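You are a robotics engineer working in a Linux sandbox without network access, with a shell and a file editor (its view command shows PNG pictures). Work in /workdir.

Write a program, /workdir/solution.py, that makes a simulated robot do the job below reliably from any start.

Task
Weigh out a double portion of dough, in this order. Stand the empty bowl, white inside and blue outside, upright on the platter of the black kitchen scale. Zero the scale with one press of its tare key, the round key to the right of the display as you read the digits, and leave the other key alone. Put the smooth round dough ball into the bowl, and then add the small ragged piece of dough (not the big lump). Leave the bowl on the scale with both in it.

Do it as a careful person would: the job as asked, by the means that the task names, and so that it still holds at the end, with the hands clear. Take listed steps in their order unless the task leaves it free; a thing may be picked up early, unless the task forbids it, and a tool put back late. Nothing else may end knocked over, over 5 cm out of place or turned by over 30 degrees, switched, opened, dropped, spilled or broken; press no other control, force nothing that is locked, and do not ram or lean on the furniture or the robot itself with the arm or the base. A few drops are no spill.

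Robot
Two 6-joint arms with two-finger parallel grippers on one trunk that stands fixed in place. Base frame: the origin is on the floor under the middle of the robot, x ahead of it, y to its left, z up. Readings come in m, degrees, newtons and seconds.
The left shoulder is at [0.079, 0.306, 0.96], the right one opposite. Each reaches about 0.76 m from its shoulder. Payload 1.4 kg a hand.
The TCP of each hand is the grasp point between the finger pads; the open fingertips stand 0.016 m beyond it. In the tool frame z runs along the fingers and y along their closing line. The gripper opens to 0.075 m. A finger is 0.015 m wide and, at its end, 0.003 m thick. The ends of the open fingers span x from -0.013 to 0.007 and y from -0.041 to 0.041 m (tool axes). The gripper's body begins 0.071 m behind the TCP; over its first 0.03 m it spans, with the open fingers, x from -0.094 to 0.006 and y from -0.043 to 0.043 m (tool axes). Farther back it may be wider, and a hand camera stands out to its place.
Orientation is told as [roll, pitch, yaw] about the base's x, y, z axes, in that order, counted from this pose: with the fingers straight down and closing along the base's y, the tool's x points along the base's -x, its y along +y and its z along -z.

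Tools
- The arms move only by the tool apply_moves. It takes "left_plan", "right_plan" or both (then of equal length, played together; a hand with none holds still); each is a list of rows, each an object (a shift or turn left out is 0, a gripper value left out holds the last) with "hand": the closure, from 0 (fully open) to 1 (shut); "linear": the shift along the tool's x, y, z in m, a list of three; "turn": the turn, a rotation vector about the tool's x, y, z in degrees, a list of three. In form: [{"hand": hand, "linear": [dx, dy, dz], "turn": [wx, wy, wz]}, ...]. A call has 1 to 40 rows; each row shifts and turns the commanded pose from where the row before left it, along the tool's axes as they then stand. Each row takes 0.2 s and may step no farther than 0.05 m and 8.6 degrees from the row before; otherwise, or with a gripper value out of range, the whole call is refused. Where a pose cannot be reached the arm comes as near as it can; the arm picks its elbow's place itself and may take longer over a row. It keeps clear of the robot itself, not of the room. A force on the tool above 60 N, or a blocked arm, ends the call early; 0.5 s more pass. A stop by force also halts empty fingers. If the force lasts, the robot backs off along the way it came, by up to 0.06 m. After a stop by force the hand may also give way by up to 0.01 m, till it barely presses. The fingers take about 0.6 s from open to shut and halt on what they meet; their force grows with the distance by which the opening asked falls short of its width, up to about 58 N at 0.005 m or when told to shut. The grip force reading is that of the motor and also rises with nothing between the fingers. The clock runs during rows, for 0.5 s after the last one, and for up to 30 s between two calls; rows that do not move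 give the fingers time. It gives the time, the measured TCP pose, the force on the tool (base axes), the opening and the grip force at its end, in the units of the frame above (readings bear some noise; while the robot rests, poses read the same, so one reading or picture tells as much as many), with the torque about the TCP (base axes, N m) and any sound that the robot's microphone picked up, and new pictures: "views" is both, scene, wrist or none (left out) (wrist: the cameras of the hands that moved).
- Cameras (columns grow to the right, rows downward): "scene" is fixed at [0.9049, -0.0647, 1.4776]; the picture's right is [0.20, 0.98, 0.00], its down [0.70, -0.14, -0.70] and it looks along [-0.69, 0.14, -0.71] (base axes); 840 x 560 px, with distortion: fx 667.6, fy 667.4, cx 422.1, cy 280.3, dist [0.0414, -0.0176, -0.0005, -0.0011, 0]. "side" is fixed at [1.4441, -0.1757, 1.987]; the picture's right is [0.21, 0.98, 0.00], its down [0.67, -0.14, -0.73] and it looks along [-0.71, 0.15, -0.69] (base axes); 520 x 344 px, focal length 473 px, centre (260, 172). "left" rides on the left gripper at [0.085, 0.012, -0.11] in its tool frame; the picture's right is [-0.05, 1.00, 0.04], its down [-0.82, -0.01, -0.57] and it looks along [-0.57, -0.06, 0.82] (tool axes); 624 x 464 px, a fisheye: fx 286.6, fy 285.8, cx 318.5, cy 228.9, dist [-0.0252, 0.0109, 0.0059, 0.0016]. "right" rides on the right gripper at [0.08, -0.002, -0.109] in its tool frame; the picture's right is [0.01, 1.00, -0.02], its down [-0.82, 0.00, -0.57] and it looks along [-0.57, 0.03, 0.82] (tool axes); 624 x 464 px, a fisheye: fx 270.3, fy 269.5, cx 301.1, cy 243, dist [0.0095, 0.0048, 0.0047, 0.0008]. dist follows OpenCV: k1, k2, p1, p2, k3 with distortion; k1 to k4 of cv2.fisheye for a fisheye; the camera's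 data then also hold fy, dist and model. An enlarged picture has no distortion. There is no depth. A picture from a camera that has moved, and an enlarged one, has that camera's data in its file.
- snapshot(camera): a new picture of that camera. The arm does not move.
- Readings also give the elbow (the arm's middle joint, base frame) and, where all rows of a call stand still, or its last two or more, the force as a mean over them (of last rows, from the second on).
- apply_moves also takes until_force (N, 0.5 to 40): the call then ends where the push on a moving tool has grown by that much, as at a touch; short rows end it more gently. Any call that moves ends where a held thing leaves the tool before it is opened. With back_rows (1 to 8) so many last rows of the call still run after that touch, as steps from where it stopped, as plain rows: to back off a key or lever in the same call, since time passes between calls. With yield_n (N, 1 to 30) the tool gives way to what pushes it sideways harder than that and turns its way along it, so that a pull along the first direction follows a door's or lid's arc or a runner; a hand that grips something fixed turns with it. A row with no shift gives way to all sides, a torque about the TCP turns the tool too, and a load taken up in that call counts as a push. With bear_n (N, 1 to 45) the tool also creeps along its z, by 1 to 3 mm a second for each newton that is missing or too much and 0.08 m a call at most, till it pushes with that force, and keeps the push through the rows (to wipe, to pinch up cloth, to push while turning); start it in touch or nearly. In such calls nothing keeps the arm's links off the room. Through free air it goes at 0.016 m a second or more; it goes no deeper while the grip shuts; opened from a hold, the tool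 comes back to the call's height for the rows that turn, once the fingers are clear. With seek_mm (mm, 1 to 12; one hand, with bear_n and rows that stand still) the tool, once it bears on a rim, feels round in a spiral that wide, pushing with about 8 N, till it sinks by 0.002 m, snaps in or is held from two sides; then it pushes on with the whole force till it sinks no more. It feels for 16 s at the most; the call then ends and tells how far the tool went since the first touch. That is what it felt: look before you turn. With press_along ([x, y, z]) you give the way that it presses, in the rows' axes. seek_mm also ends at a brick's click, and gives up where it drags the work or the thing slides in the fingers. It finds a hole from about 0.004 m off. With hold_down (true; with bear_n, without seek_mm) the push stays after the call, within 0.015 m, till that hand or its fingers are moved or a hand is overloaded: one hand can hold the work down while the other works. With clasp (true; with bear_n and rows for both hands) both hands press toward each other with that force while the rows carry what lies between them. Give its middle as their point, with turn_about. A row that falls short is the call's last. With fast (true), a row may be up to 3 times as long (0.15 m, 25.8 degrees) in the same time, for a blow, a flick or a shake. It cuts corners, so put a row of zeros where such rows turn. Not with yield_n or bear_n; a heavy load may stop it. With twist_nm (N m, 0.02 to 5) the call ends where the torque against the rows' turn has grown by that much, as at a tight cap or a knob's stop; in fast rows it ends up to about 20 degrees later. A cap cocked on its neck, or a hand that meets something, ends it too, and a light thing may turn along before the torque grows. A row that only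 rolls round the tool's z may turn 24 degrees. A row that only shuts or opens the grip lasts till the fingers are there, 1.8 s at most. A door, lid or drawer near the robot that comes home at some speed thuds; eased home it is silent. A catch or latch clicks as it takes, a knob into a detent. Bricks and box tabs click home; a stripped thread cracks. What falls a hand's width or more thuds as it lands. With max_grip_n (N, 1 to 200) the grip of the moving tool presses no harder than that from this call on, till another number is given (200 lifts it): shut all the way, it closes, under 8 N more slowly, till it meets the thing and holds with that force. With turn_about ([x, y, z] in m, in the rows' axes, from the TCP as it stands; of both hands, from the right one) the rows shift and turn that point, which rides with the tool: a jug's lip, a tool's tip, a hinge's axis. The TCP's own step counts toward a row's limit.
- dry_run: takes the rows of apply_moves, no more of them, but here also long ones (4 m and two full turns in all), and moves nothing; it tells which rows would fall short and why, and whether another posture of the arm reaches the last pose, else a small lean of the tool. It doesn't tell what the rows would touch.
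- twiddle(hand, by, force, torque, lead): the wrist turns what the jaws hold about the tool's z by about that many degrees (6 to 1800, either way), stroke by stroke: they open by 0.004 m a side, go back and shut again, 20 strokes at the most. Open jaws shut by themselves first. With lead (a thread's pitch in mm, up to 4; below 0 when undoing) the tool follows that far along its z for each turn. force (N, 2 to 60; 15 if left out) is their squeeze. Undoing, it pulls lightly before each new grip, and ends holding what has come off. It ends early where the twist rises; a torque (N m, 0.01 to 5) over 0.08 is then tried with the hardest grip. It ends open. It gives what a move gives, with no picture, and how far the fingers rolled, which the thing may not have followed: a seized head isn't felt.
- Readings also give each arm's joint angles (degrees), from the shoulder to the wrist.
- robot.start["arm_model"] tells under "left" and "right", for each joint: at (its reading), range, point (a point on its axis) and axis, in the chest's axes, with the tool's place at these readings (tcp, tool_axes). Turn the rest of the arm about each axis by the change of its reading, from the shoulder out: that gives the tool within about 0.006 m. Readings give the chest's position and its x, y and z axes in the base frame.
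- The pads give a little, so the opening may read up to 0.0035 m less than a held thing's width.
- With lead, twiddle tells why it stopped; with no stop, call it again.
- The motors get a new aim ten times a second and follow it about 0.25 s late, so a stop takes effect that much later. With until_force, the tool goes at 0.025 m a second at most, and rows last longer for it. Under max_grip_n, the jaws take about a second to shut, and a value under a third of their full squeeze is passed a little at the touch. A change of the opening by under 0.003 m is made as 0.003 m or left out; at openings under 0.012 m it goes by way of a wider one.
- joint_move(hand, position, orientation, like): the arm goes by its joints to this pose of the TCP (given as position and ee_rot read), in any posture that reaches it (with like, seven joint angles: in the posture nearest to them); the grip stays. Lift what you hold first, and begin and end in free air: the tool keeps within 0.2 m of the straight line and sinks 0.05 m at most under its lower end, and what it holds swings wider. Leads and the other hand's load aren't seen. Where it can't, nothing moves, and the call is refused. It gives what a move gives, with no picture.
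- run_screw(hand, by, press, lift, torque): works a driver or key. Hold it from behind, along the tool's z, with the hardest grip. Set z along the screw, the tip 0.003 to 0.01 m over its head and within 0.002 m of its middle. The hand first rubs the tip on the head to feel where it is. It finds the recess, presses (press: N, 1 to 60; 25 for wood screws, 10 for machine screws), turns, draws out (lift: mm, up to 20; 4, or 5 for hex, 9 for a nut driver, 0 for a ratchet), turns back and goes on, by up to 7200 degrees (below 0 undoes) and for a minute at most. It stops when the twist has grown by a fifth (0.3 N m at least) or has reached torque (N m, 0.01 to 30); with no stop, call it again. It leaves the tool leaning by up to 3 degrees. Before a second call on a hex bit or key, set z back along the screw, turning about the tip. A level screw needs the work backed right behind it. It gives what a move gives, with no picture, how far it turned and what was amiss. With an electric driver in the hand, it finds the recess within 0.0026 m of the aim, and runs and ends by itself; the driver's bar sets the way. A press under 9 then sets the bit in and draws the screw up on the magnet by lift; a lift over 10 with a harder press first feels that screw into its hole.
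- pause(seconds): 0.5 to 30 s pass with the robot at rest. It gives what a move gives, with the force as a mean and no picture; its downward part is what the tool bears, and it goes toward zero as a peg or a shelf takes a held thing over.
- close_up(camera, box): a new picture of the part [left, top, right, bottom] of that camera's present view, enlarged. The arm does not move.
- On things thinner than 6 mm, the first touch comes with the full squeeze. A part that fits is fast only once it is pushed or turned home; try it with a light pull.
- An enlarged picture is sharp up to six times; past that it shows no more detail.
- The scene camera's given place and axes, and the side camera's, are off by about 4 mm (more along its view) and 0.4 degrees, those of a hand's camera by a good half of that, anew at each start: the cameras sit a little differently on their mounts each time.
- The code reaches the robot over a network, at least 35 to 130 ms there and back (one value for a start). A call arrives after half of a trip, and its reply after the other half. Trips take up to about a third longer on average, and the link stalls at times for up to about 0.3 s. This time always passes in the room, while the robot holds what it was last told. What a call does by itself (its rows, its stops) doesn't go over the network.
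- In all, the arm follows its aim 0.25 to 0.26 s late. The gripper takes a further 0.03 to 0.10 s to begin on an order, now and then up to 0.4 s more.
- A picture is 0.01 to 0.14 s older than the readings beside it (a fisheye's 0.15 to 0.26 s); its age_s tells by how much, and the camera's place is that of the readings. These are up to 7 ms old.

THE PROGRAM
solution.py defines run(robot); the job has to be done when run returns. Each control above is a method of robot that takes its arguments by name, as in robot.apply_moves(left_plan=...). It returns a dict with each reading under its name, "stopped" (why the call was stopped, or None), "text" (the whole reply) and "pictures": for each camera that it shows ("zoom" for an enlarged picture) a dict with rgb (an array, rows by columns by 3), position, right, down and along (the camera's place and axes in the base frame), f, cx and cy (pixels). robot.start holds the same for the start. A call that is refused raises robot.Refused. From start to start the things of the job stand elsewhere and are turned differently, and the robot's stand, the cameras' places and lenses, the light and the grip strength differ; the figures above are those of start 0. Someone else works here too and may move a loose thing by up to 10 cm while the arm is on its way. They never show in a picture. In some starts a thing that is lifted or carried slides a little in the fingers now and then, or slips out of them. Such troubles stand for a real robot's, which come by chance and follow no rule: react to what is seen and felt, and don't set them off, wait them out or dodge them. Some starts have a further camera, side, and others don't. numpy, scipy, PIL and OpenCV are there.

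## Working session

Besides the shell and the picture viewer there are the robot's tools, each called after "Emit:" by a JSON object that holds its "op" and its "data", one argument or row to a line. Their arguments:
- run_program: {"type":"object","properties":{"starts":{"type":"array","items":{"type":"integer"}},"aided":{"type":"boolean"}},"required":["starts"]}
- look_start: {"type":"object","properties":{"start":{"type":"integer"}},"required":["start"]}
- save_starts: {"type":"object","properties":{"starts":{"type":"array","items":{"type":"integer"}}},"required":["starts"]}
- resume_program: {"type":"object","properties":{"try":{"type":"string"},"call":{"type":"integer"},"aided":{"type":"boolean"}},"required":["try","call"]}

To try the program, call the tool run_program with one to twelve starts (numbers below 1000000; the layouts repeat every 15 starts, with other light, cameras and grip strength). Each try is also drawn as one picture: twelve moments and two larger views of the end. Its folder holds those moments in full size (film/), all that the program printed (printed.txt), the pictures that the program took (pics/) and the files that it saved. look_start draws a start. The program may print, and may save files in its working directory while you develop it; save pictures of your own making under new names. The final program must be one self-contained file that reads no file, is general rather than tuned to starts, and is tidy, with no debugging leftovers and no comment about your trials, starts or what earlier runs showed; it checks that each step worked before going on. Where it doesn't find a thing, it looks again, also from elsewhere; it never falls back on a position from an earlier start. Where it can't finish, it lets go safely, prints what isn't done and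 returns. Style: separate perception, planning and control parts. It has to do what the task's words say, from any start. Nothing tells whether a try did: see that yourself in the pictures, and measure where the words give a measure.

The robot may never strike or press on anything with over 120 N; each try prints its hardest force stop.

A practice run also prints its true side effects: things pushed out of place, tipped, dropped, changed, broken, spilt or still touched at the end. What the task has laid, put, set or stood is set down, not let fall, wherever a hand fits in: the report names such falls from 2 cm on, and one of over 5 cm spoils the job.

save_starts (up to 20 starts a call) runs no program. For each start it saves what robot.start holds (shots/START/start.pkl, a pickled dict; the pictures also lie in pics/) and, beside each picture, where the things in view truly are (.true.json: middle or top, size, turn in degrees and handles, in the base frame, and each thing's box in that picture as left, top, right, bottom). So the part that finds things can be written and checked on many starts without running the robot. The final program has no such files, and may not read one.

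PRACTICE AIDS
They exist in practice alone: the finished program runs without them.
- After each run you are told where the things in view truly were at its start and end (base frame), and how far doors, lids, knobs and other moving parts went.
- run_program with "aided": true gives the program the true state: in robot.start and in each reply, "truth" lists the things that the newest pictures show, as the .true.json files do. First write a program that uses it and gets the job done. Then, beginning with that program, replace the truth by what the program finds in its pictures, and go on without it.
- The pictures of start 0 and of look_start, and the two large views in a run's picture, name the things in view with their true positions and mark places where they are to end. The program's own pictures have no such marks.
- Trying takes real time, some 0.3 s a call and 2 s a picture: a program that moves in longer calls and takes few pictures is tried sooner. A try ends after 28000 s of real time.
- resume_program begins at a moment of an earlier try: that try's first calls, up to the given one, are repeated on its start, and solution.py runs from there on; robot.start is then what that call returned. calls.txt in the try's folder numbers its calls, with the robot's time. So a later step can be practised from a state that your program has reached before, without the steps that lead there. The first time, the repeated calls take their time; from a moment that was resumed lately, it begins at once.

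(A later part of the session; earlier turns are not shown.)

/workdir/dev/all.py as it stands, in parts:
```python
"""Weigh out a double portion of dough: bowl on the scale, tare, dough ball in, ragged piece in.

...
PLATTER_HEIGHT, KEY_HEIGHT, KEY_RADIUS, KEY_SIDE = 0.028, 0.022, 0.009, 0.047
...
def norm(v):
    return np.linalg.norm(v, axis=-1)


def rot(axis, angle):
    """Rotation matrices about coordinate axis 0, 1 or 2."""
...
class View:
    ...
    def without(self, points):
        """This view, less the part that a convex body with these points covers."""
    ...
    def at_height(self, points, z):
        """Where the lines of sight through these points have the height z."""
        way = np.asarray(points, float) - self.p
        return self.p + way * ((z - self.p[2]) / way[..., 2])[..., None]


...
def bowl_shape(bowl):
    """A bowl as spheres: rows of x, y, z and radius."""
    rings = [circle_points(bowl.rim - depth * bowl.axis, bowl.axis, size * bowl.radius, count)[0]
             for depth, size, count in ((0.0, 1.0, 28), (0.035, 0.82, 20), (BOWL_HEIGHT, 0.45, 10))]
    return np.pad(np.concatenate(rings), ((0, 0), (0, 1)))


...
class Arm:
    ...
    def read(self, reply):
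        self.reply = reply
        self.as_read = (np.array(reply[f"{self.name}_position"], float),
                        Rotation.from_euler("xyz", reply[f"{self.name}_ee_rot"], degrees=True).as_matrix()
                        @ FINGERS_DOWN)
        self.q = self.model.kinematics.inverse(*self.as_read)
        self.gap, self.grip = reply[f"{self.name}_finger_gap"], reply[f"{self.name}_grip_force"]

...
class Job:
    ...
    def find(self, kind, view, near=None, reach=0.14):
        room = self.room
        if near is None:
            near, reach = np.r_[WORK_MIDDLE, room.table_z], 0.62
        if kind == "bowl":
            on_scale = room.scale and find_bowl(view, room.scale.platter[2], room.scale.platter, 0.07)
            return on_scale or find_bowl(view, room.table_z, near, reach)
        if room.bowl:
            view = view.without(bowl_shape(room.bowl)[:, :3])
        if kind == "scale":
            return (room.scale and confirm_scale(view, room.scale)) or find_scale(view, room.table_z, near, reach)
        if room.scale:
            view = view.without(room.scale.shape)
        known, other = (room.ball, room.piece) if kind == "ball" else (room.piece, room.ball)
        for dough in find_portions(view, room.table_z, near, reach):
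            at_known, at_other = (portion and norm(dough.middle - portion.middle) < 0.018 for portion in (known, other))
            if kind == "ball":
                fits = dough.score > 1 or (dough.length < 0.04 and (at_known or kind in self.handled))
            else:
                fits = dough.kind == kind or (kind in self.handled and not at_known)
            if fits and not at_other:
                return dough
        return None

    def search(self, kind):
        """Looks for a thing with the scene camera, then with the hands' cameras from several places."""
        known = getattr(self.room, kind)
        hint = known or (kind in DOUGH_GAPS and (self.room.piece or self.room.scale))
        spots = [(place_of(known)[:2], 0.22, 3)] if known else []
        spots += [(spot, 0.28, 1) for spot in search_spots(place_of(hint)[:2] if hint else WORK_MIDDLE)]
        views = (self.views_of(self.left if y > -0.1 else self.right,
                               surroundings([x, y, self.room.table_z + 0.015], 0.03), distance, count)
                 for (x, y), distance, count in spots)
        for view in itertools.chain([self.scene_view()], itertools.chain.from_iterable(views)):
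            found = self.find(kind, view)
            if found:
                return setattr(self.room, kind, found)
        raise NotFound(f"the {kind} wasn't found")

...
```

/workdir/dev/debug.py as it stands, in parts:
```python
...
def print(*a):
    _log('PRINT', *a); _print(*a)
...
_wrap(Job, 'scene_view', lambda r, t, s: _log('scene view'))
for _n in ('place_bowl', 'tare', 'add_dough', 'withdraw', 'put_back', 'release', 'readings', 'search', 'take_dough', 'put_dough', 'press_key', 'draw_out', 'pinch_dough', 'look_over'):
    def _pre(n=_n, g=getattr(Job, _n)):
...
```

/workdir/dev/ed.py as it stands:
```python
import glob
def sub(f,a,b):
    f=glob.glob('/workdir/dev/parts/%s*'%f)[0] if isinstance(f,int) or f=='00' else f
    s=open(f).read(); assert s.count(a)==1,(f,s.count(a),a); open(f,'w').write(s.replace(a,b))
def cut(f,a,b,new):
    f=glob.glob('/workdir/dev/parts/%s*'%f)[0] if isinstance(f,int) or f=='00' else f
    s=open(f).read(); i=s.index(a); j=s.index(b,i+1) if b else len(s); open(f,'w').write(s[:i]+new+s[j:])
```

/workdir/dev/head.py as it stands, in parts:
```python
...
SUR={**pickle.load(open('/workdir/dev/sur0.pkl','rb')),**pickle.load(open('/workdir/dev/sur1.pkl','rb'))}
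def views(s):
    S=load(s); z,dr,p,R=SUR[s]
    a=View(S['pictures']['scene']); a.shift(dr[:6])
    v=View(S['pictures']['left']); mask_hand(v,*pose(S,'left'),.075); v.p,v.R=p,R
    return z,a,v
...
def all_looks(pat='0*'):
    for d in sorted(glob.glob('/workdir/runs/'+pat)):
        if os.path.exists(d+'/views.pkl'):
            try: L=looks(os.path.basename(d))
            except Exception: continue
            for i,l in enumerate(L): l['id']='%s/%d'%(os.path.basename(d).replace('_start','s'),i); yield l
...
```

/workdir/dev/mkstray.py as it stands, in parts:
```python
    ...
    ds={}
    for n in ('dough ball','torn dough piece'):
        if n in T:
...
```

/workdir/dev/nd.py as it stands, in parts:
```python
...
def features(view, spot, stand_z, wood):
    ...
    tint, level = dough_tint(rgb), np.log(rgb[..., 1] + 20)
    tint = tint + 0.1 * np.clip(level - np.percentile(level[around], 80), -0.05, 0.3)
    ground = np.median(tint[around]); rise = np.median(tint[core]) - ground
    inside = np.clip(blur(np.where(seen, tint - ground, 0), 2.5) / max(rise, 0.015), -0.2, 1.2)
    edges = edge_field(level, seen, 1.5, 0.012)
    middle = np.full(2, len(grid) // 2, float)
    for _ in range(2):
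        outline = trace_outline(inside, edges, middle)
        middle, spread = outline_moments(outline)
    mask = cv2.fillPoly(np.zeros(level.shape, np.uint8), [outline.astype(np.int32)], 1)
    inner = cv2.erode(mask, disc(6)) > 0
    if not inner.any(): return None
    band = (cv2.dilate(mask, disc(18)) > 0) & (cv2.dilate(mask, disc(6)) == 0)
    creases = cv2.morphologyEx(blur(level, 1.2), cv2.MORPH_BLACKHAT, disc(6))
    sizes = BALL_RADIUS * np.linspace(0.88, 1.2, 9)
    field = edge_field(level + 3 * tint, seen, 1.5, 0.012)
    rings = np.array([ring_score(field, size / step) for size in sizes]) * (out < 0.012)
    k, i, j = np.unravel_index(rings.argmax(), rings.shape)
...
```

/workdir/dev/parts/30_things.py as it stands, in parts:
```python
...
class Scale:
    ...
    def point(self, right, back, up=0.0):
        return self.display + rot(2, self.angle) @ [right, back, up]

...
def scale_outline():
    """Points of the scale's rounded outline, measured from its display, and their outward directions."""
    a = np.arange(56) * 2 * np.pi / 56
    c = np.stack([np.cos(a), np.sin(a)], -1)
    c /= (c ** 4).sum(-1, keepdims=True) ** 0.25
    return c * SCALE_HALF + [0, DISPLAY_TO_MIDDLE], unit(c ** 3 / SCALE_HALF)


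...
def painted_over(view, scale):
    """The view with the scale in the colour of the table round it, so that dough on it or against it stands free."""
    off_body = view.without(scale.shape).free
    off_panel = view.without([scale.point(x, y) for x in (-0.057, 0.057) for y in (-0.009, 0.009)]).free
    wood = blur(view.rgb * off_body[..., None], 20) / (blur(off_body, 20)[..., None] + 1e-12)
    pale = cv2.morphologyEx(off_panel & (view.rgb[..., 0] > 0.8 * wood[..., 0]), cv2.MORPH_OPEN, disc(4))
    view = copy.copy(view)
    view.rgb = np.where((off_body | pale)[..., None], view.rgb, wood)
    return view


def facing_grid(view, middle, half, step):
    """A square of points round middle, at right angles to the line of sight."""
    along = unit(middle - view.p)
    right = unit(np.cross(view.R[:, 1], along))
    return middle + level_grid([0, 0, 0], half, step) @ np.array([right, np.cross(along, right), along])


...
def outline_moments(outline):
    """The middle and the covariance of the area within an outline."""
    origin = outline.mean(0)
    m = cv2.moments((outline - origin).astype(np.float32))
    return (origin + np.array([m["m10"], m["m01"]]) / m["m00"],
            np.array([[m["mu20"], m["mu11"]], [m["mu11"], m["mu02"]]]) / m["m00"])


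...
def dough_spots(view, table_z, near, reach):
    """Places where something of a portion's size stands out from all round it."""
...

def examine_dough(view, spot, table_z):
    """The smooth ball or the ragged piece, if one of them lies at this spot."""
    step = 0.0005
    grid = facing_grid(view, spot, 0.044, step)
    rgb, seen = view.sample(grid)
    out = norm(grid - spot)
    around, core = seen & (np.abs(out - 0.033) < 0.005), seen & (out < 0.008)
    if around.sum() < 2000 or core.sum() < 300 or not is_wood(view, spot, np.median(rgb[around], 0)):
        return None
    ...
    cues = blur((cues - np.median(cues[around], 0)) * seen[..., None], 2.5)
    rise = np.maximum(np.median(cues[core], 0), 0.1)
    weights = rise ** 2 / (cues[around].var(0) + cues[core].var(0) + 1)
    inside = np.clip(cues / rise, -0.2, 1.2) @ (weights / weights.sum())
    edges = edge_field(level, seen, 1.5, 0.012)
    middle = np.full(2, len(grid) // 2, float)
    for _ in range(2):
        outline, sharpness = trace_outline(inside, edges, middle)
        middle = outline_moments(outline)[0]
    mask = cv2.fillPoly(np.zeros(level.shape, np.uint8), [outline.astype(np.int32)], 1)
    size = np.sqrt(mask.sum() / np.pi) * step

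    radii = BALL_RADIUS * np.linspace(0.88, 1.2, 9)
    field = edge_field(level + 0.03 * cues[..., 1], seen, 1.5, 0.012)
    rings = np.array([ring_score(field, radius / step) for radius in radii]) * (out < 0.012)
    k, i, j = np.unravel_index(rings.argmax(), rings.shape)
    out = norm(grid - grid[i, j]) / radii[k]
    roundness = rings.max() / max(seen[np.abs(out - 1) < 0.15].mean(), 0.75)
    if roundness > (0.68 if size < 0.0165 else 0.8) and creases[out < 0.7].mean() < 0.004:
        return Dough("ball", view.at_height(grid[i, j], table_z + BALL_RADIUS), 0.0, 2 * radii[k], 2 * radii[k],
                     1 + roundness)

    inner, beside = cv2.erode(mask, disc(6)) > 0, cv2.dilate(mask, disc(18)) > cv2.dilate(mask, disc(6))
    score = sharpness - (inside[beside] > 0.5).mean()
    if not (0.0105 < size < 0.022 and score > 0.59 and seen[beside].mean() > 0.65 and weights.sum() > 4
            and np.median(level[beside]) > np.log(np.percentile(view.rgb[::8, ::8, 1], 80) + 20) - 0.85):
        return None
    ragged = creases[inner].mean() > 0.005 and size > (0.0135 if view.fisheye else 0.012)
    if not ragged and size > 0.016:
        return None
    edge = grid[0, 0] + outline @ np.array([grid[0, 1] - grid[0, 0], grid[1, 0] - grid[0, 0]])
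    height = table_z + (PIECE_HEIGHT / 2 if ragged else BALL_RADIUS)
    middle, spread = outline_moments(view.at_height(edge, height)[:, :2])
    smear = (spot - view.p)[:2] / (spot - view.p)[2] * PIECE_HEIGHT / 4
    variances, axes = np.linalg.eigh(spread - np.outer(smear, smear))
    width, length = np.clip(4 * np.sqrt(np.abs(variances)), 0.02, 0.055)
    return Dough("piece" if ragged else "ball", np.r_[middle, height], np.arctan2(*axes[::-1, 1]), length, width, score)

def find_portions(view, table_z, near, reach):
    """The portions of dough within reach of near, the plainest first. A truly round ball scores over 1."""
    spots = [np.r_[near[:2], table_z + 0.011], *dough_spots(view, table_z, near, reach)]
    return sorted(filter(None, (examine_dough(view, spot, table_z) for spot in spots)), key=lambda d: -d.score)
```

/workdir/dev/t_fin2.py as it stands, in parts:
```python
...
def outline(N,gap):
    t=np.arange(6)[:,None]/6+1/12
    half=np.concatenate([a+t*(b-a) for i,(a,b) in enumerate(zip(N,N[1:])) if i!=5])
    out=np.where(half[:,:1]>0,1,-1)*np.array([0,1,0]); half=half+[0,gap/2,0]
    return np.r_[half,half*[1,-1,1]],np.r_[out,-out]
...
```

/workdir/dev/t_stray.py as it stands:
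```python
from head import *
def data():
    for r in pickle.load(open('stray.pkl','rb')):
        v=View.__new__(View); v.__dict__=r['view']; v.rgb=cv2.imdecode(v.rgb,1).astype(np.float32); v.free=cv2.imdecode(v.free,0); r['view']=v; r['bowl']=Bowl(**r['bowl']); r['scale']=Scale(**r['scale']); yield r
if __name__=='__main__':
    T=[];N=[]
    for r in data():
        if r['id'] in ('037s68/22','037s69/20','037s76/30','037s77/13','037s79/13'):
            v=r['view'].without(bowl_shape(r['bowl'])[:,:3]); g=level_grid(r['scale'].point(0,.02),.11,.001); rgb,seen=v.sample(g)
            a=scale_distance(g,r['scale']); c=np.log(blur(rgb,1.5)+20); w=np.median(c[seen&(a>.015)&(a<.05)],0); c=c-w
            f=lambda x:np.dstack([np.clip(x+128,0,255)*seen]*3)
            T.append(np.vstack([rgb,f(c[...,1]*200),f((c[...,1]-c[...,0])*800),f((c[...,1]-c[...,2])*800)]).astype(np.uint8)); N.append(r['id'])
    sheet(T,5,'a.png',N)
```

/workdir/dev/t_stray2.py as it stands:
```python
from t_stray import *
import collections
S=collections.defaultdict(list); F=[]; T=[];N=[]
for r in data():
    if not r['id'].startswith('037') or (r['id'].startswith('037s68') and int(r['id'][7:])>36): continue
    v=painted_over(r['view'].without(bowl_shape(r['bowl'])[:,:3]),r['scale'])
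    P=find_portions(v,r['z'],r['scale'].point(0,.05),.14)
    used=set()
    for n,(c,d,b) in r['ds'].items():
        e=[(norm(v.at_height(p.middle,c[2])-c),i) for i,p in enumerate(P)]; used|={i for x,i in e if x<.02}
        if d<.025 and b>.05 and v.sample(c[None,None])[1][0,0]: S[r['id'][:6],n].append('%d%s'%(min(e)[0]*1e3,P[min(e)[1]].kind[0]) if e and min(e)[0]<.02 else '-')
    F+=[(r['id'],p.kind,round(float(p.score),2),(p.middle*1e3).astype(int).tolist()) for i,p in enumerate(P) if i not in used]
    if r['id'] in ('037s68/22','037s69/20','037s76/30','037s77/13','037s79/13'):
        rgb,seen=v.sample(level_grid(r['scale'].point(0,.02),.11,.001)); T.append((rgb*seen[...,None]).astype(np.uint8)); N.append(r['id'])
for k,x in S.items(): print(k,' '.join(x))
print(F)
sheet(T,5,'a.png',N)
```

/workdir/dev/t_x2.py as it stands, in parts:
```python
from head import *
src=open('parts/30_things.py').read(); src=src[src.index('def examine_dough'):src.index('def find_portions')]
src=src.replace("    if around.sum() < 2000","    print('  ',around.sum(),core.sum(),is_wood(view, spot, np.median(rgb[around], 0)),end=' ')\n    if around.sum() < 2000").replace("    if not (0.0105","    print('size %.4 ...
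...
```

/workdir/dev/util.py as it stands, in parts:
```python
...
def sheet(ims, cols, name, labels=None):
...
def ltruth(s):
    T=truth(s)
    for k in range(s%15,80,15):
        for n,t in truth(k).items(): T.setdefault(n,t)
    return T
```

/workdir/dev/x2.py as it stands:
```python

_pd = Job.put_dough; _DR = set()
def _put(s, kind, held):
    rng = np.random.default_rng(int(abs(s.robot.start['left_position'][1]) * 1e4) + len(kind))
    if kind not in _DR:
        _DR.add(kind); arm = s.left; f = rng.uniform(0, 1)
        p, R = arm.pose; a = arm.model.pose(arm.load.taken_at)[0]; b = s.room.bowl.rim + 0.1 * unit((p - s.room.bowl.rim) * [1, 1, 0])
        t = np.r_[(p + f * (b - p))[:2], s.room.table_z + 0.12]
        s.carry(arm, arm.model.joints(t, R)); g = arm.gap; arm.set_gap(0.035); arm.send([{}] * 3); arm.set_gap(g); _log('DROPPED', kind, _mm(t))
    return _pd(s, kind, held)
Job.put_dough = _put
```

View /workdir/view/a.png

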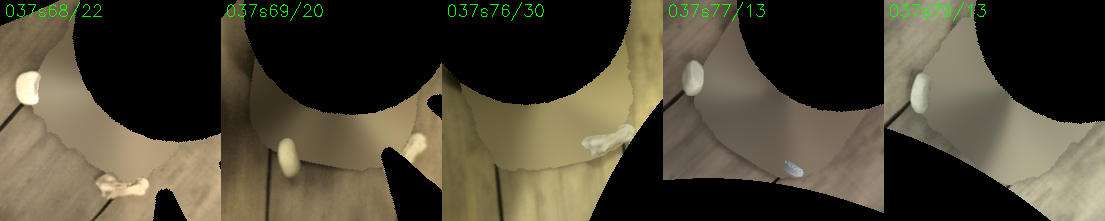

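```bash
cd /workdir/dev; cat > t_stray3.py <<'E'
from t_stray import *
import inspect, head
src=open('parts/30_things.py').read(); src=src[src.index('def examine_dough'):src.index('def find_portions')]
src=src.replace("    if not (0.0105 <","    LOG.append((size,sharpness,(inside[beside] > 0.5).mean(),seen[beside].mean(),weights.sum(),rise[0],rise[1],creases[inner].mean(),cues[inner].mean(0)[0],cues[inner].mean(0)[1])); TT.append(cv2.polylines(rgb.astype(np.uint8),[outline.astype(np.int32)],True,(255,0,0)))\n    if not (0.0105 <")
LOG=[];TT=[]; exec(src)
F={'037s68/13':[295,180,736],'037s68/18':[355,225,736],'037s69/22':[288,-24,720],'037s76/6':[354,-2,726],'037s79/27':[356,90,725],'037s77/32':[354,201,739]}
N=[]
for r in data():
    c=None
    if r['id'] in ('037s68/22','037s68/23','037s68/24','037s68/28','037s69/21','037s69/22','037s76/30','037s76/31','037s76/32'): c=r['ds']['torn dough piece'][0]
    if r['id'] in ('037s79/13','037s77/14','037s69/13'): c=r['ds']['dough ball'][0]
    if r['id'] in F: c=np.array(F[r['id']])/1e3
    if c is None: continue
    v=painted_over(r['view'].without(bowl_shape(r['bowl'])[:,:3]),r['scale']); c=v.at_height(c,r['z']+.011)
    sp=dough_spots(v,r['z'],r['scale'].point(0,.05),.14); s=min(sp,key=lambda s:norm(s-c)); n=len(LOG)
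    examine_dough(v,s,r['z']); print(r['id'],'%.0f'%(norm(s-c)*1e3),np.array(LOG[-1]).round(3) if len(LOG)>n else None); N+=[r['id']]*(len(LOG)-n)
sheet(TT,6,'a.png',N)
E
time python t_stray3.py
```

```text
037s68/13 3 [ 0.011  0.677  0.005  0.872 15.502  8.12  10.403  0.002  8.298 10.602]
037s68/18 2 [ 0.013  0.641  0.02   1.    12.721 12.107  9.952  0.003 10.715  9.374]
037s68/22 18 [0.008 0.702 0.    1.    4.125 3.696 2.554 0.01  4.534 3.411]
037s68/23 19 [0.008 0.718 0.002 0.873 4.022 5.015 3.376 0.011 5.461 4.391]
037s68/24 16 [ 0.011  0.687  0.136  1.     2.956  5.119  0.423  0.021  5.297 -0.154]
037s68/28 20 [0.008 0.641 0.094 0.737 1.505 3.163 1.049 0.007 4.16  1.683]
037s69/13 17 [ 0.009  0.613  0.     0.637 33.07   6.765  5.25   0.001  7.328  5.332]
037s69/21 4 [ 0.015  0.667  0.008  1.    12.485  4.933  6.669  0.014  4.849  7.371]
037s69/22 8 [ 0.011  0.66   0.     1.    10.958  5.919  6.364  0.001  5.848  6.651]
037s76/6 2 [ 0.011  0.657  0.003  0.977 12.807  4.701  7.999  0.001  5.024  8.275]
037s76/30 14 [0.013 0.569 0.111 1.    7.514 1.341 4.572 0.019 1.748 4.54 ]
037s76/31 13 [0.012 0.444 0.042 1.    7.779 1.382 5.023 0.009 1.479 5.022]
037s76/32 16 [0.007 0.534 0.    1.    3.761 1.023 4.074 0.021 1.47  4.794]
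037s77/14 8 [ 0.015  0.827  0.     1.    23.024  8.169  8.572  0.004  6.786  8.26 ]
037s77/32 2 [ 0.012  0.704  0.082  1.    13.946  8.432 12.173  0.001  8.262 12.329]
037s79/13 5 [ 0.015  0.664  0.     1.    16.655  4.311  4.885  0.001  3.714  4.845]
037s79/27 6 [0.012 0.686 0.    1.    6.443 6.46  4.462 0.003 7.969 4.944]
real	0m5.706s
user	0m4.638s
sys	0m1.163s
```

View /workdir/view/a.png

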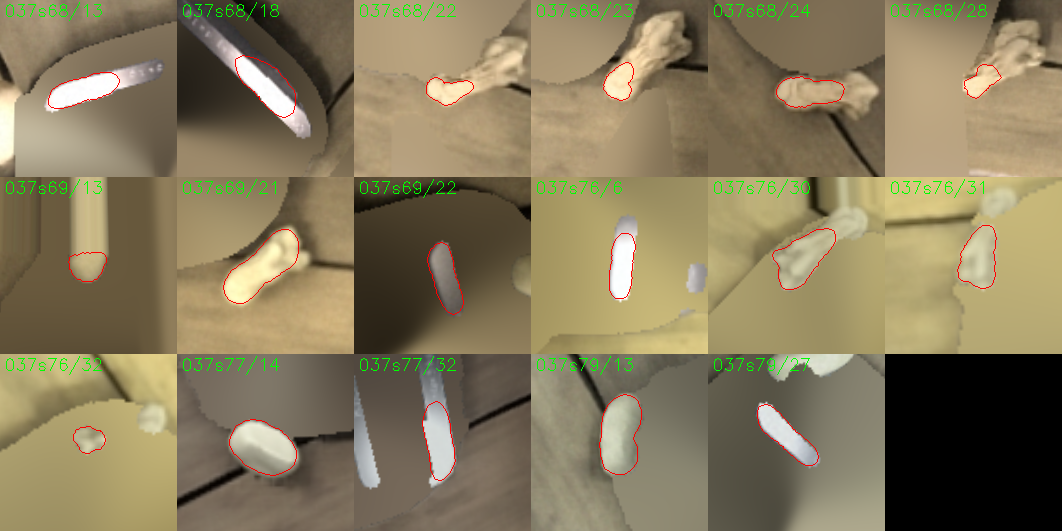

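```bash
cd /workdir/dev; sed -i 's/    examine_dough(v,s,r/    s=c; examine_dough(v,s,r/' t_stray3.py; python t_stray3.py | grep -E "s68/2|s76/3|s69/21"
```

```text
037s68/22 0 [0.015 0.59  0.119 1.    0.554 1.745 0.1   0.028 3.107 0.812]
037s68/23 0 [0.014 0.66  0.19  0.883 2.341 6.036 0.1   0.014 7.038 1.097]
037s68/24 0 [ 0.014  0.663  0.     1.     3.655  4.803  0.1    0.024  5.173 -0.101]
037s68/28 0 [0.011 0.562 0.199 0.772 0.506 3.251 0.1   0.022 4.321 0.522]
037s69/21 0 [0.016 0.683 0.    1.    5.031 4.062 5.549 0.012 4.599 7.351]
037s76/30 0 [0.016 0.539 0.    0.846 9.577 1.977 4.088 0.016 2.026 4.576]
037s76/31 0 [0.013 0.437 0.065 1.    6.403 0.646 4.42  0.008 0.968 5.282]
037s76/32 0 [0.03  0.215 0.249 1.    0.107 0.604 0.1   0.007 1.099 0.696]
```

View /workdir/view/a.png

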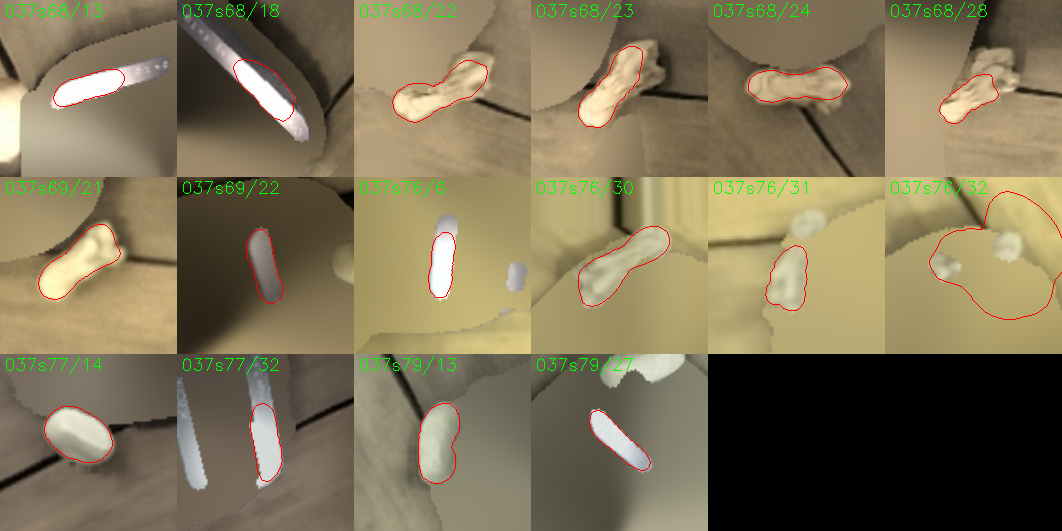

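```bash
cd /workdir/dev; python - <<'E'
from ed import *
sub(30,"view.rgb[..., 0] > 0.8 * wood[..., 0]","view.rgb[..., 0] > 0.65 * wood[..., 0]")
sub(30,'''        middle = outline_moments(outline)[0]
    mask''','''        middle, spread = outline_moments(outline)
    mask''')
sub(30,'''    size = np.sqrt(mask.sum() / np.pi) * step
''','''    size, thickness = np.sqrt(mask.sum() / np.pi) * step, 4 * np.sqrt(np.linalg.eigvalsh(spread)[0]) * step
''')
sub(30,"    if not ragged and size > 0.016:","    if not ragged and (size > 0.016 or thickness < 0.016):")
sub(30,'def facing_grid(','''def resting_place(view, scale, dough):
    """The middle of a portion that was taken to lie on the table, raised if it lies on the scale instead."""
    halfway = view.at_height(dough.middle, dough.middle[2] + KEY_HEIGHT / 2)
    local = ((halfway - scale.display) @ rot(2, scale.angle))[:2]
    on_scale = cv2.pointPolygonTest(scale_outline()[0].astype(np.float32), local.tolist(), True) > -0.004
    return view.at_height(dough.middle, dough.middle[2] + on_scale * KEY_HEIGHT)


def facing_grid(''')
cut(70,'''        if room.scale:
            view = view.without(room.scale.shape)''','    def search(','''        return self.find_dough(kind, view, near, reach)

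    def find_dough(self, kind, view, near, reach):
        """A portion that the fingers have been at has lost its shape; after trouble it may even lie on the scale."""
        room, handled = self.room, kind in self.handled
        astray = handled and self.troubled
        if room.scale:
            view = painted_over(view, room.scale) if astray else view.without(room.scale.shape)
        known, other = (room.ball, room.piece) if kind == "ball" else (room.piece, room.ball)
        for dough in find_portions(view, room.table_z, near, reach):
            if astray:
                dough.middle = resting_place(view, room.scale, dough)
            at_known, at_other = (portion and norm(dough.middle - portion.middle) < 0.018 for portion in (known, other))
            if kind == "ball":
                fits = dough.score > 1 or (dough.length < 0.04 and (at_known or handled))
            else:
                fits = dough.kind == kind or (handled and not at_known)
            if fits and not at_other:
                return dough
        return None

''')
E
python t_stray2.py; ls -t t_*.py | head -40 | tr '\n' ' '; grep -l find_portions t_*.py
```

```text
('037s68', 'dough ball') 3b 2b 6b 7b 5b 4b 4b 4b 7b 3b - 6b - 2b 3b 3b - 6b 3b 4b 3b
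('037s68', 'torn dough piece') - - 3p - - - - - - - -
('037s69', 'dough ball') 8b 6b 2b - 2b 7b 6b 8b 6b 2b -
('037s69', 'torn dough piece') 5p 4p - - 5p 5p 4p
('037s76', 'dough ball') 3b 0b 1b 2b 1b 2b 2b 3b
('037s76', 'torn dough piece') - - -
('037s77', 'dough ball') - 2b 6b 2b 3b 3b 5b 1b - 1b 9b - 3b - -
('037s79', 'dough ball') 2b 1b 3p 2b 2b - 4b 16b 7b 1b - - 2b 4b 3p - 2b
[('037s68/18', 'ball', 0.63, [355, 225, 736]), ('037s77/24', 'ball', 0.6, [364, 2, 739]), ('037s79/27', 'ball', 0.62, [356, 88, 725])]
t_stray3.py t_stray2.py t_stray.py t_in5.py t_in4.py t_in3.py t_rd2.py t_cl.py t_tr.py t_ct.py t_tn.py t_rd.py t_hold.py t_mv.py t_rt.py t_f3.py t_f2.py t_f1.py t_sq.py t_r4.py t_r3.py t_r.py t_gd8.py t_gd7.py t_r2.py t_gd6.py t_gd2.py t_gd5.py t_gd4.py t_gd3.py t_gd.py t_x2.py t_x.py t_nd3.py t_nd2.py t_nd.py t_c2.py t_c.py t_in2.py t_h.py t_stray2.py
t_stray3.py
t_x.py
t_x2.py
```

```bash
cd /workdir/dev; cat > t_th.py <<'E'
from head import *
src=open('parts/30_things.py').read(); src=src[src.index('def examine_dough'):src.index('def find_portions')]
src=src.replace("    if not ragged and (size","    if not ragged and size<=.016: LOG.append(thickness)\n    if not ragged and (size")
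LOG=[]; exec(src); R=[]
for l in itertools.chain(all_looks('03[0146]*')):
    T=l['truth']
    if 'dough ball' in T and T['dough ball']['centre'][2]<l['z']+.016 and l['step'] in ('look_over','pinch_dough','search'):
        n=len(LOG); examine_dough(l['view'],np.r_[T['dough ball']['centre'][:2],l['z']+.011],l['z'])
        if len(LOG)>n: R.append((round(float(LOG[-1]),4),l['id']))
for s in sorted(SUR):
    z,a,v=views(s); T=ltruth(s); n=len(LOG); examine_dough(a,np.r_[T['dough ball']['centre'][:2],z+.011],z)
    if len(LOG)>n: R.append((round(float(LOG[-1]),4),s))
print(len(R),sorted(R,key=lambda x:x[0])[:12])
E
time python t_th.py; cat parts/*.py debug.py x2.py > ../solution.py
```

```text
4 [(0.015, '036s74/12'), (0.0157, '036s74/15'), (0.0257, '031s53/10'), (0.0264, '034s57/11')]
real	0m16.675s
user	0m16.185s
sys	0m0.489s
```

Emit:
{"op": "run_program", "data": {
  "starts": [68,69,76,77,79],
  "aided": true
}}

```text
start 68: the program ran to its end; ended at 418 s after 310 calls; force stops 0; side effects: none; picture: runs/038_start68/film.png
truly, at the start (base frame, m): cereal bowl middle [0.548, -0.136, 0.756], turned 110.0 degrees; scale platter top [0.399, 0.109, 0.75], turned -146.0 degrees; tare key middle [0.303, 0.168, 0.743], slid to -0.0 (shut 0.0, open 0.002); dough ball middle [0.205, 0.264, 0.735]; torn dough piece middle [0.285, 0.323, 0.73]; power key middle [0.381, 0.221, 0.743], slid to -0.0 (shut 0.0, open 0.002); kitchen scale middle [0.383, 0.134, 0.736], turned -146.0 degrees
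truly, at the end (base frame, m): cereal bowl middle [0.398, 0.11, 0.784], turned 137.0 degrees; scale platter top [0.4, 0.109, 0.75], turned -146.0 degrees; tare key middle [0.303, 0.168, 0.743], slid to -0.0 (shut 0.0, open 0.002); dough ball middle [0.411, 0.113, 0.769]; torn dough piece middle [0.401, 0.087, 0.768]; power key middle [0.381, 0.221, 0.743], slid to -0.0 (shut 0.0, open 0.002); dough lump middle [0.465, 0.538, 0.748]; dough tray middle [0.491, 0.519, 0.73], turned 129.0 degrees; kitchen scale middle [0.383, 0.134, 0.736], turned -146.0 degrees
truly, parts that move: tare key slides from 0 (shut) to 2 (open) mm: -0 at the start, -0 to 1.5 on the way, -0 at the end; power key slides from 0 (shut) to 2 (open) mm: -0 at the start, -0 to -0 on the way, -0 at the end
Trouble: the dough ball isn't in the bowl.
Trouble: the dough piece isn't in the bowl.
Done: the bowl stands on the zeroed scale with both portions of dough in it.

start 69: the program ran to its end; ended at 423 s after 312 calls; force stops 0; side effects: none; picture: runs/038_start69/film.png
truly, at the start (base frame, m): cereal bowl middle [0.262, -0.304, 0.744], turned 97.0 degrees; scale platter top [0.339, -0.098, 0.738], turned -171.0 degrees; tare key middle [0.277, -0.002, 0.731], slid to -0.0 (shut 0.0, open 0.002); dough ball middle [0.279, 0.142, 0.723]; torn dough piece middle [0.378, 0.139, 0.718]; power key middle [0.37, 0.012, 0.731], slid to -0.0 (shut 0.0, open 0.002); kitchen scale middle [0.334, -0.068, 0.724], turned -171.0 degrees
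truly, at the end (base frame, m): cereal bowl middle [0.335, -0.096, 0.772], turned 101.0 degrees; scale platter top [0.339, -0.098, 0.738], turned -171.0 degrees; tare key middle [0.277, -0.002, 0.731], slid to -0.0 (shut 0.0, open 0.002); dough ball middle [0.346, -0.101, 0.757]; torn dough piece middle [0.311, -0.093, 0.757]; kitchen scale middle [0.334, -0.068, 0.724], turned -171.0 degrees; ball tray middle [0.661, -0.318, 0.718], turned 93.0 degrees; power key middle [0.37, 0.012, 0.731], slid to -0.0 (shut 0.0, open 0.002)
truly, parts that move: tare key slides from 0 (shut) to 2 (open) mm: -0 at the start, -0 to 1.5 on the way, -0 at the end; power key slides from 0 (shut) to 2 (open) mm: -0 at the start, -0 to -0 on the way, -0 at the end
Trouble: the dough ball isn't in the bowl.
Trouble: the dough piece isn't in the bowl.
Done: the bowl stands on the zeroed scale with both portions of dough in it.

start 76: the program ran to its end; ended at 499 s after 354 calls; force stops 0; side effects: none; picture: runs/038_start76/film.png
truly, at the start (base frame, m): cereal bowl middle [0.281, -0.326, 0.75], turned 104.0 degrees; scale platter top [0.293, -0.077, 0.744], turned 169.0 degrees; tare key middle [0.267, 0.034, 0.737], slid to -0.0 (shut 0.0, open 0.002); dough ball middle [0.279, 0.186, 0.729]; torn dough piece middle [0.377, 0.168, 0.724]; power key middle [0.359, 0.015, 0.737], slid to -0.0 (shut 0.0, open 0.002); kitchen scale middle [0.299, -0.047, 0.73], turned 169.0 degrees; ball tray middle [0.589, -0.326, 0.725], turned 84.0 degrees
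truly, at the end (base frame, m): cereal bowl middle [0.291, -0.075, 0.778], turned 120.0 degrees; scale platter top [0.293, -0.077, 0.744], turned 169.0 degrees; tare key middle [0.267, 0.034, 0.737], slid to -0.0 (shut 0.0, open 0.002); dough ball middle [0.295, -0.082, 0.763]; torn dough piece middle [0.365, 0.03, 0.745]; ball tray middle [0.589, -0.326, 0.725], turned 84.0 degrees; kitchen scale middle [0.299, -0.047, 0.73], turned 169.0 degrees; power key middle [0.359, 0.015, 0.737], slid to -0.0 (shut 0.0, open 0.002)
truly, parts that move: tare key slides from 0 (shut) to 2 (open) mm: -0 at the start, -0 to 1.5 on the way, -0 at the end; power key slides from 0 (shut) to 2 (open) mm: -0 at the start, -0 to -0 on the way, -0 at the end
Trouble: the dough ball isn't in the bowl.
Trouble: the dough piece isn't in the bowl.
Trouble: the hand's camera doesn't see the piece.
Trouble: the hand's camera doesn't see the piece.
Done: the bowl stands on the zeroed scale with both portions of dough in it.

start 77: the program ran to its end; ended at 408 s after 277 calls; force stops 0; side effects: none; picture: runs/038_start77/film.png
truly, at the start (base frame, m): cereal bowl middle [0.583, -0.106, 0.759], turned 115.0 degrees; scale platter top [0.384, 0.07, 0.753], turned -147.0 degrees; tare key middle [0.288, 0.13, 0.746], slid to -0.0 (shut 0.0, open 0.002); dough ball middle [0.169, 0.208, 0.737]; torn dough piece middle [0.242, 0.276, 0.733]; power key middle [0.366, 0.182, 0.746], slid to -0.0 (shut 0.0, open 0.002); kitchen scale middle [0.367, 0.095, 0.739], turned -147.0 degrees; dough lump middle [0.397, 0.51, 0.751]
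truly, at the end (base frame, m): cereal bowl middle [0.388, 0.07, 0.787], turned 131.0 degrees; scale platter top [0.372, 0.076, 0.753], turned -146.0 degrees; tare key middle [0.276, 0.136, 0.746], slid to -0.0 (shut 0.0, open 0.002); dough ball middle [0.39, 0.071, 0.776]; torn dough piece middle [0.314, 0.169, 0.754]; dough lump middle [0.397, 0.51, 0.751]; dough tray middle [0.425, 0.494, 0.733], turned 136.0 degrees; power key middle [0.354, 0.188, 0.746], slid to -0.0 (shut 0.0, open 0.002); kitchen scale middle [0.356, 0.101, 0.739], turned -146.0 degrees
truly, parts that move: tare key slides from 0 (shut) to 2 (open) mm: -0 at the start, -0 to 1.5 on the way, -0 at the end; power key slides from 0 (shut) to 2 (open) mm: -0 at the start, -0 to -0 on the way, -0 at the end
Trouble: the dough ball isn't in the bowl.
Trouble: there is no room for the hand to set the dough down.
Trouble: the hand's camera doesn't see the piece.
Done: the bowl stands on the zeroed scale with both portions of dough in it.

start 79: the program ran to its end; ended at 412 s after 307 calls; force stops 0; side effects: none; picture: runs/038_start79/film.png
truly, at the start (base frame, m): cereal bowl middle [0.565, -0.116, 0.746], turned 129.0 degrees; scale platter top [0.442, 0.05, 0.74], turned -139.0 degrees; tare key middle [0.338, 0.097, 0.733], slid to -0.0 (shut 0.0, open 0.002); dough ball middle [0.221, 0.201, 0.725]; torn dough piece middle [0.297, 0.266, 0.72]; power key middle [0.409, 0.159, 0.733], slid to -0.0 (shut 0.0, open 0.002); kitchen scale middle [0.422, 0.073, 0.726], turned -139.0 degrees; dough lump middle [0.459, 0.495, 0.738]; dough tray middle [0.487, 0.478, 0.72], turned 134.0 degrees
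truly, at the end (base frame, m): cereal bowl middle [0.444, 0.052, 0.774], turned 149.0 degrees; scale platter top [0.442, 0.05, 0.74], turned -139.0 degrees; tare key middle [0.338, 0.097, 0.733], slid to -0.0 (shut 0.0, open 0.002); dough ball middle [0.46, 0.056, 0.762]; torn dough piece middle [0.429, 0.033, 0.758]; dough lump middle [0.459, 0.495, 0.738]; dough tray middle [0.487, 0.478, 0.72], turned 134.0 degrees; power key middle [0.409, 0.159, 0.733], slid to -0.0 (shut 0.0, open 0.002); kitchen scale middle [0.422, 0.073, 0.726], turned -139.0 degrees
truly, parts that move: tare key slides from 0 (shut) to 2 (open) mm: -0 at the start, -0 to 1.5 on the way, -0 at the end; power key slides from 0 (shut) to 2 (open) mm: -0 at the start, -0 to -0 on the way, -0 at the end
Trouble: the dough ball isn't in the bowl.
Trouble: the dough piece isn't in the bowl.
Done: the bowl stands on the zeroed scale with both portions of dough in it.
```

```bash
cd /workdir/dev; python - <<'E'
from ed import *
sub(30,"thickness < 0.016","thickness < 0.0135")
E
for s in 76 77; do echo "--- $s"; grep -E "DROPPED|contents|tens_change|PRINT|find (piece|ball)|truth moved (torn|kitchen|cereal|dough b)|put_back" ../runs/038_start$s/log.txt | awk '$1>150' | cut -c1-130; done
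```

```text
--- 76
150.7 #138 find ball hand NONE cpu 0.4
154.3 #140    truth moved dough ball [0.321, 0.07, 0.826] None
155.2 #141    truth moved dough ball [0.307, 0.163, 0.727] None
157.4 #143 DROPPED ball [318.9  64.3 834. ]
176.4 #156 contents 0 0
183.4 #159 contents 0 0
188.0 #162 contents 0 0
188.0 #162 PRINT Trouble: the dough ball isn't in the bowl.
198.6 #169 contents 0 0
205.0 #172 contents 0 0
209.4 #175 contents 0 0
209.4 #176 find ball scene NONE cpu 0.5
216.9 #179 find ball hand [307.2 162.8 726.5] err [ 1.2 -0.2  0.5] score 1.85 cpu 0.5
222.5 #183 find ball hand [307.6 162.3 726.5] err [ 1.6 -0.7  0.5] score 1.84 cpu 0.4
227.1 #186 find ball hand [305.9 163.1 726.5] err [-0.1  0.1  0.5] score 1.82 cpu 0.4
241.7 #200    truth moved dough ball [0.337, 0.118, 0.818] None
242.4 #201 find ball hand NONE cpu 0.4
248.4 #203    truth moved dough ball [0.297, -0.083, 0.838] None
252.6 #206    truth moved dough ball [0.296, -0.082, 0.771] None
254.5 #209    truth moved dough ball [0.295, -0.082, 0.763] None
260.5 #214 contents 830 [293.7 -78.2 765.5]
260.5 #214 tens_change 0.75
266.5 #218 find piece hand [377.5 166.8 723. ] err [ 0.5 -1.2 -1. ] score 0.78 cpu 0.3
271.6 #221 find piece hand [377.1 168.3 723. ] err [ 0.1  0.3 -1. ] score 0.75 cpu 0.4
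286.6 #236    truth moved torn dough piece [0.43, 0.126, 0.807] None
287.3 #237 find piece hand NONE cpu 0.3
290.6 #239    truth moved torn dough piece [0.366, 0.03, 0.824] None
292.4 #240    truth moved torn dough piece [0.365, 0.03, 0.745] None
294.5 #242 DROPPED piece [364.7  31.2 834. ]
312.4 #255 contents 818 [294.1 -79.5 765.5]
318.9 #258 contents 776 [294.3 -82.9 765.5]
323.4 #261 contents 878 [296.6 -78.8 765.5]
323.4 #261 PRINT Trouble: the dough piece isn't in the bowl.
336.4 #268 contents 1046 [283.4 -69.6 765.5]
343.0 #271 contents 571 [299.5 -81.3 765.5]
347.7 #274 contents 815 [298.1 -77.1 765.5]
347.7 #275 find piece scene [366.8  30.5 745. ] err [ 1.8  0.5 -0. ] score 0.71 cpu 0.5
353.8 #279 find piece hand [368.2  30.9 745. ] err [ 3.2  0.9 -0. ] score 0.62 cpu 0.4
362.8 #282 find piece hand [309.3  -9.9 748.5] err [-55.7 -39.9   3.5] score 0.66 cpu 0.4
368.4 #285 find piece hand NONE cpu 0.4
373.4 #288 find piece hand NONE cpu 0.3
378.3 #291 find piece hand NONE cpu 0.4
378.3 #291 PRINT Trouble: the hand's camera doesn't see the piece.
389.0 #298 contents 831 [294.4 -78.9 765.5]
395.0 #301 contents 768 [294.1 -82.8 765.5]
399.4 #304 contents 810 [297.4 -80.6 765.5]
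399.4 #305 find piece scene [367.6  30.5 745. ] err [ 2.6  0.5 -0. ] score 0.70 cpu 0.5
405.6 #309 find piece hand [367.7  31.2 745. ] err [ 2.7  1.2 -0. ] score 0.61 cpu 0.4
416.6 #312 find piece hand [306.7  -8.4 745. ] err [-58.3 -38.4  -0. ] score 0.60 cpu 0.4
421.7 #315 find piece hand NONE cpu 0.3
426.7 #318 find piece hand NONE cpu 0.4
433.6 #321 find piece hand [369.   32.6 745. ] err [ 4.   2.6 -0. ] score 0.64 cpu 0.4
440.5 #324 find piece hand [308.8  -5.9 748.5] err [-56.2 -35.9   3.5] score 0.78 cpu 0.4
445.4 #327 find piece hand NONE cpu 0.3
450.4 #330 find piece hand NONE cpu 0.4
457.3 #333 find piece hand [368.2  31.8 745. ] err [ 3.2  1.8 -0. ] score 0.68 cpu 0.4
464.8 #336 find piece hand [307.8 -10.6 745. ] err [-57.2 -40.6  -0. ] score 0.66 cpu 0.4
470.2 #339 find piece hand NONE cpu 0.4
475.3 #342 find piece hand NONE cpu 0.4
482.0 #345 find piece hand NONE cpu 0.4
482.0 #345 PRINT Trouble: the hand's camera doesn't see the piece.
494.1 #352 contents 1170 [283.4 -67.8 765.5]
494.1 #352 tens_change 0.61
498.9 #354 PRINT Done: the bowl stands on the zeroed scale with both portions of dough in it.
--- 77
152.6 #118    truth moved dough ball [0.283, 0.11, 0.837] None
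153.7 #119    truth moved dough ball [0.282, 0.111, 0.759] None
156.0 #121 DROPPED ball [283.7 114.3 847.4]
173.0 #134 contents 0 0
179.4 #137 contents 0 0
184.6 #140 contents 0 0
184.6 #140 PRINT Trouble: the dough ball isn't in the bowl.
196.0 #147 contents 0 0
201.4 #150 contents 0 0
207.6 #153 contents 0 0
207.6 #154 find ball scene NONE cpu 0.5
215.9 #157 find ball hand NONE cpu 0.5
228.3 #160 find ball hand [279.2 106.7 761.9] err [-2.8 -4.3  2.9] score 1.80 cpu 0.5
239.2 #164 find ball hand [282.1 117.7 761.9] err [0.1 6.7 2.9] score 1.77 cpu 0.4
249.0 #167 find ball hand [282.1 119.3 761.9] err [0.1 8.3 2.9] score 1.77 cpu 0.4
271.5 #183    truth moved dough ball [0.247, 0.028, 0.837] None
272.4 #184 find ball hand NONE cpu 0.4
277.8 #186    truth moved dough ball [0.388, 0.066, 0.849] None
282.2 #189    truth moved dough ball [0.388, 0.067, 0.779] None
284.4 #192    truth moved dough ball [0.39, 0.069, 0.776] None
291.7 #197 contents 575 [386.5  75.6 778.9]
291.7 #197 tens_change 0.76
298.9 #201 find piece hand [242.5 279.7 736.4] err [0.5 3.7 3.4] score 0.81 cpu 0.4
304.2 #204 find piece hand [239.6 281.9 736.4] err [-2.4  5.9  3.4] score 0.72 cpu 0.4
320.5 #218    truth moved torn dough piece [0.289, 0.205, 0.817] None
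321.4 #219 find piece hand NONE cpu 0.3
324.6 #221    truth moved torn dough piece [0.313, 0.173, 0.833] None
325.6 #222    truth moved torn dough piece [0.314, 0.169, 0.754] None
327.9 #224 DROPPED piece [312.1 179.1 847.4]
327.9 #224 PRINT Trouble: there is no room for the hand to set the dough down.
327.9 #224 == put_back
346.3 #242 contents 614 [386.3  76.2 778.9]
354.6 #245 contents 497 [389.5  74.1 778.9]
359.4 #248 contents 669 [387.7  72.  778.9]
359.4 #249 find piece scene NONE cpu 0.5
364.8 #252 find piece hand NONE cpu 0.5
370.0 #255 find piece hand NONE cpu 0.4
375.0 #258 find piece hand [308.5 186.5 761.9] err [-5.5 17.5  7.9] score 0.83 cpu 0.5
382.3 #262 find piece hand NONE cpu 0.4
387.3 #265 find piece hand NONE cpu 0.4
392.9 #268 find piece hand NONE cpu 0.4
392.9 #268 PRINT Trouble: the hand's camera doesn't see the piece.
403.8 #275 contents 908 [386.2  77.4 778.9]
403.8 #275 tens_change 0.81
407.7 #277 PRINT Done: the bowl stands on the zeroed scale with both portions of dough in it.
```

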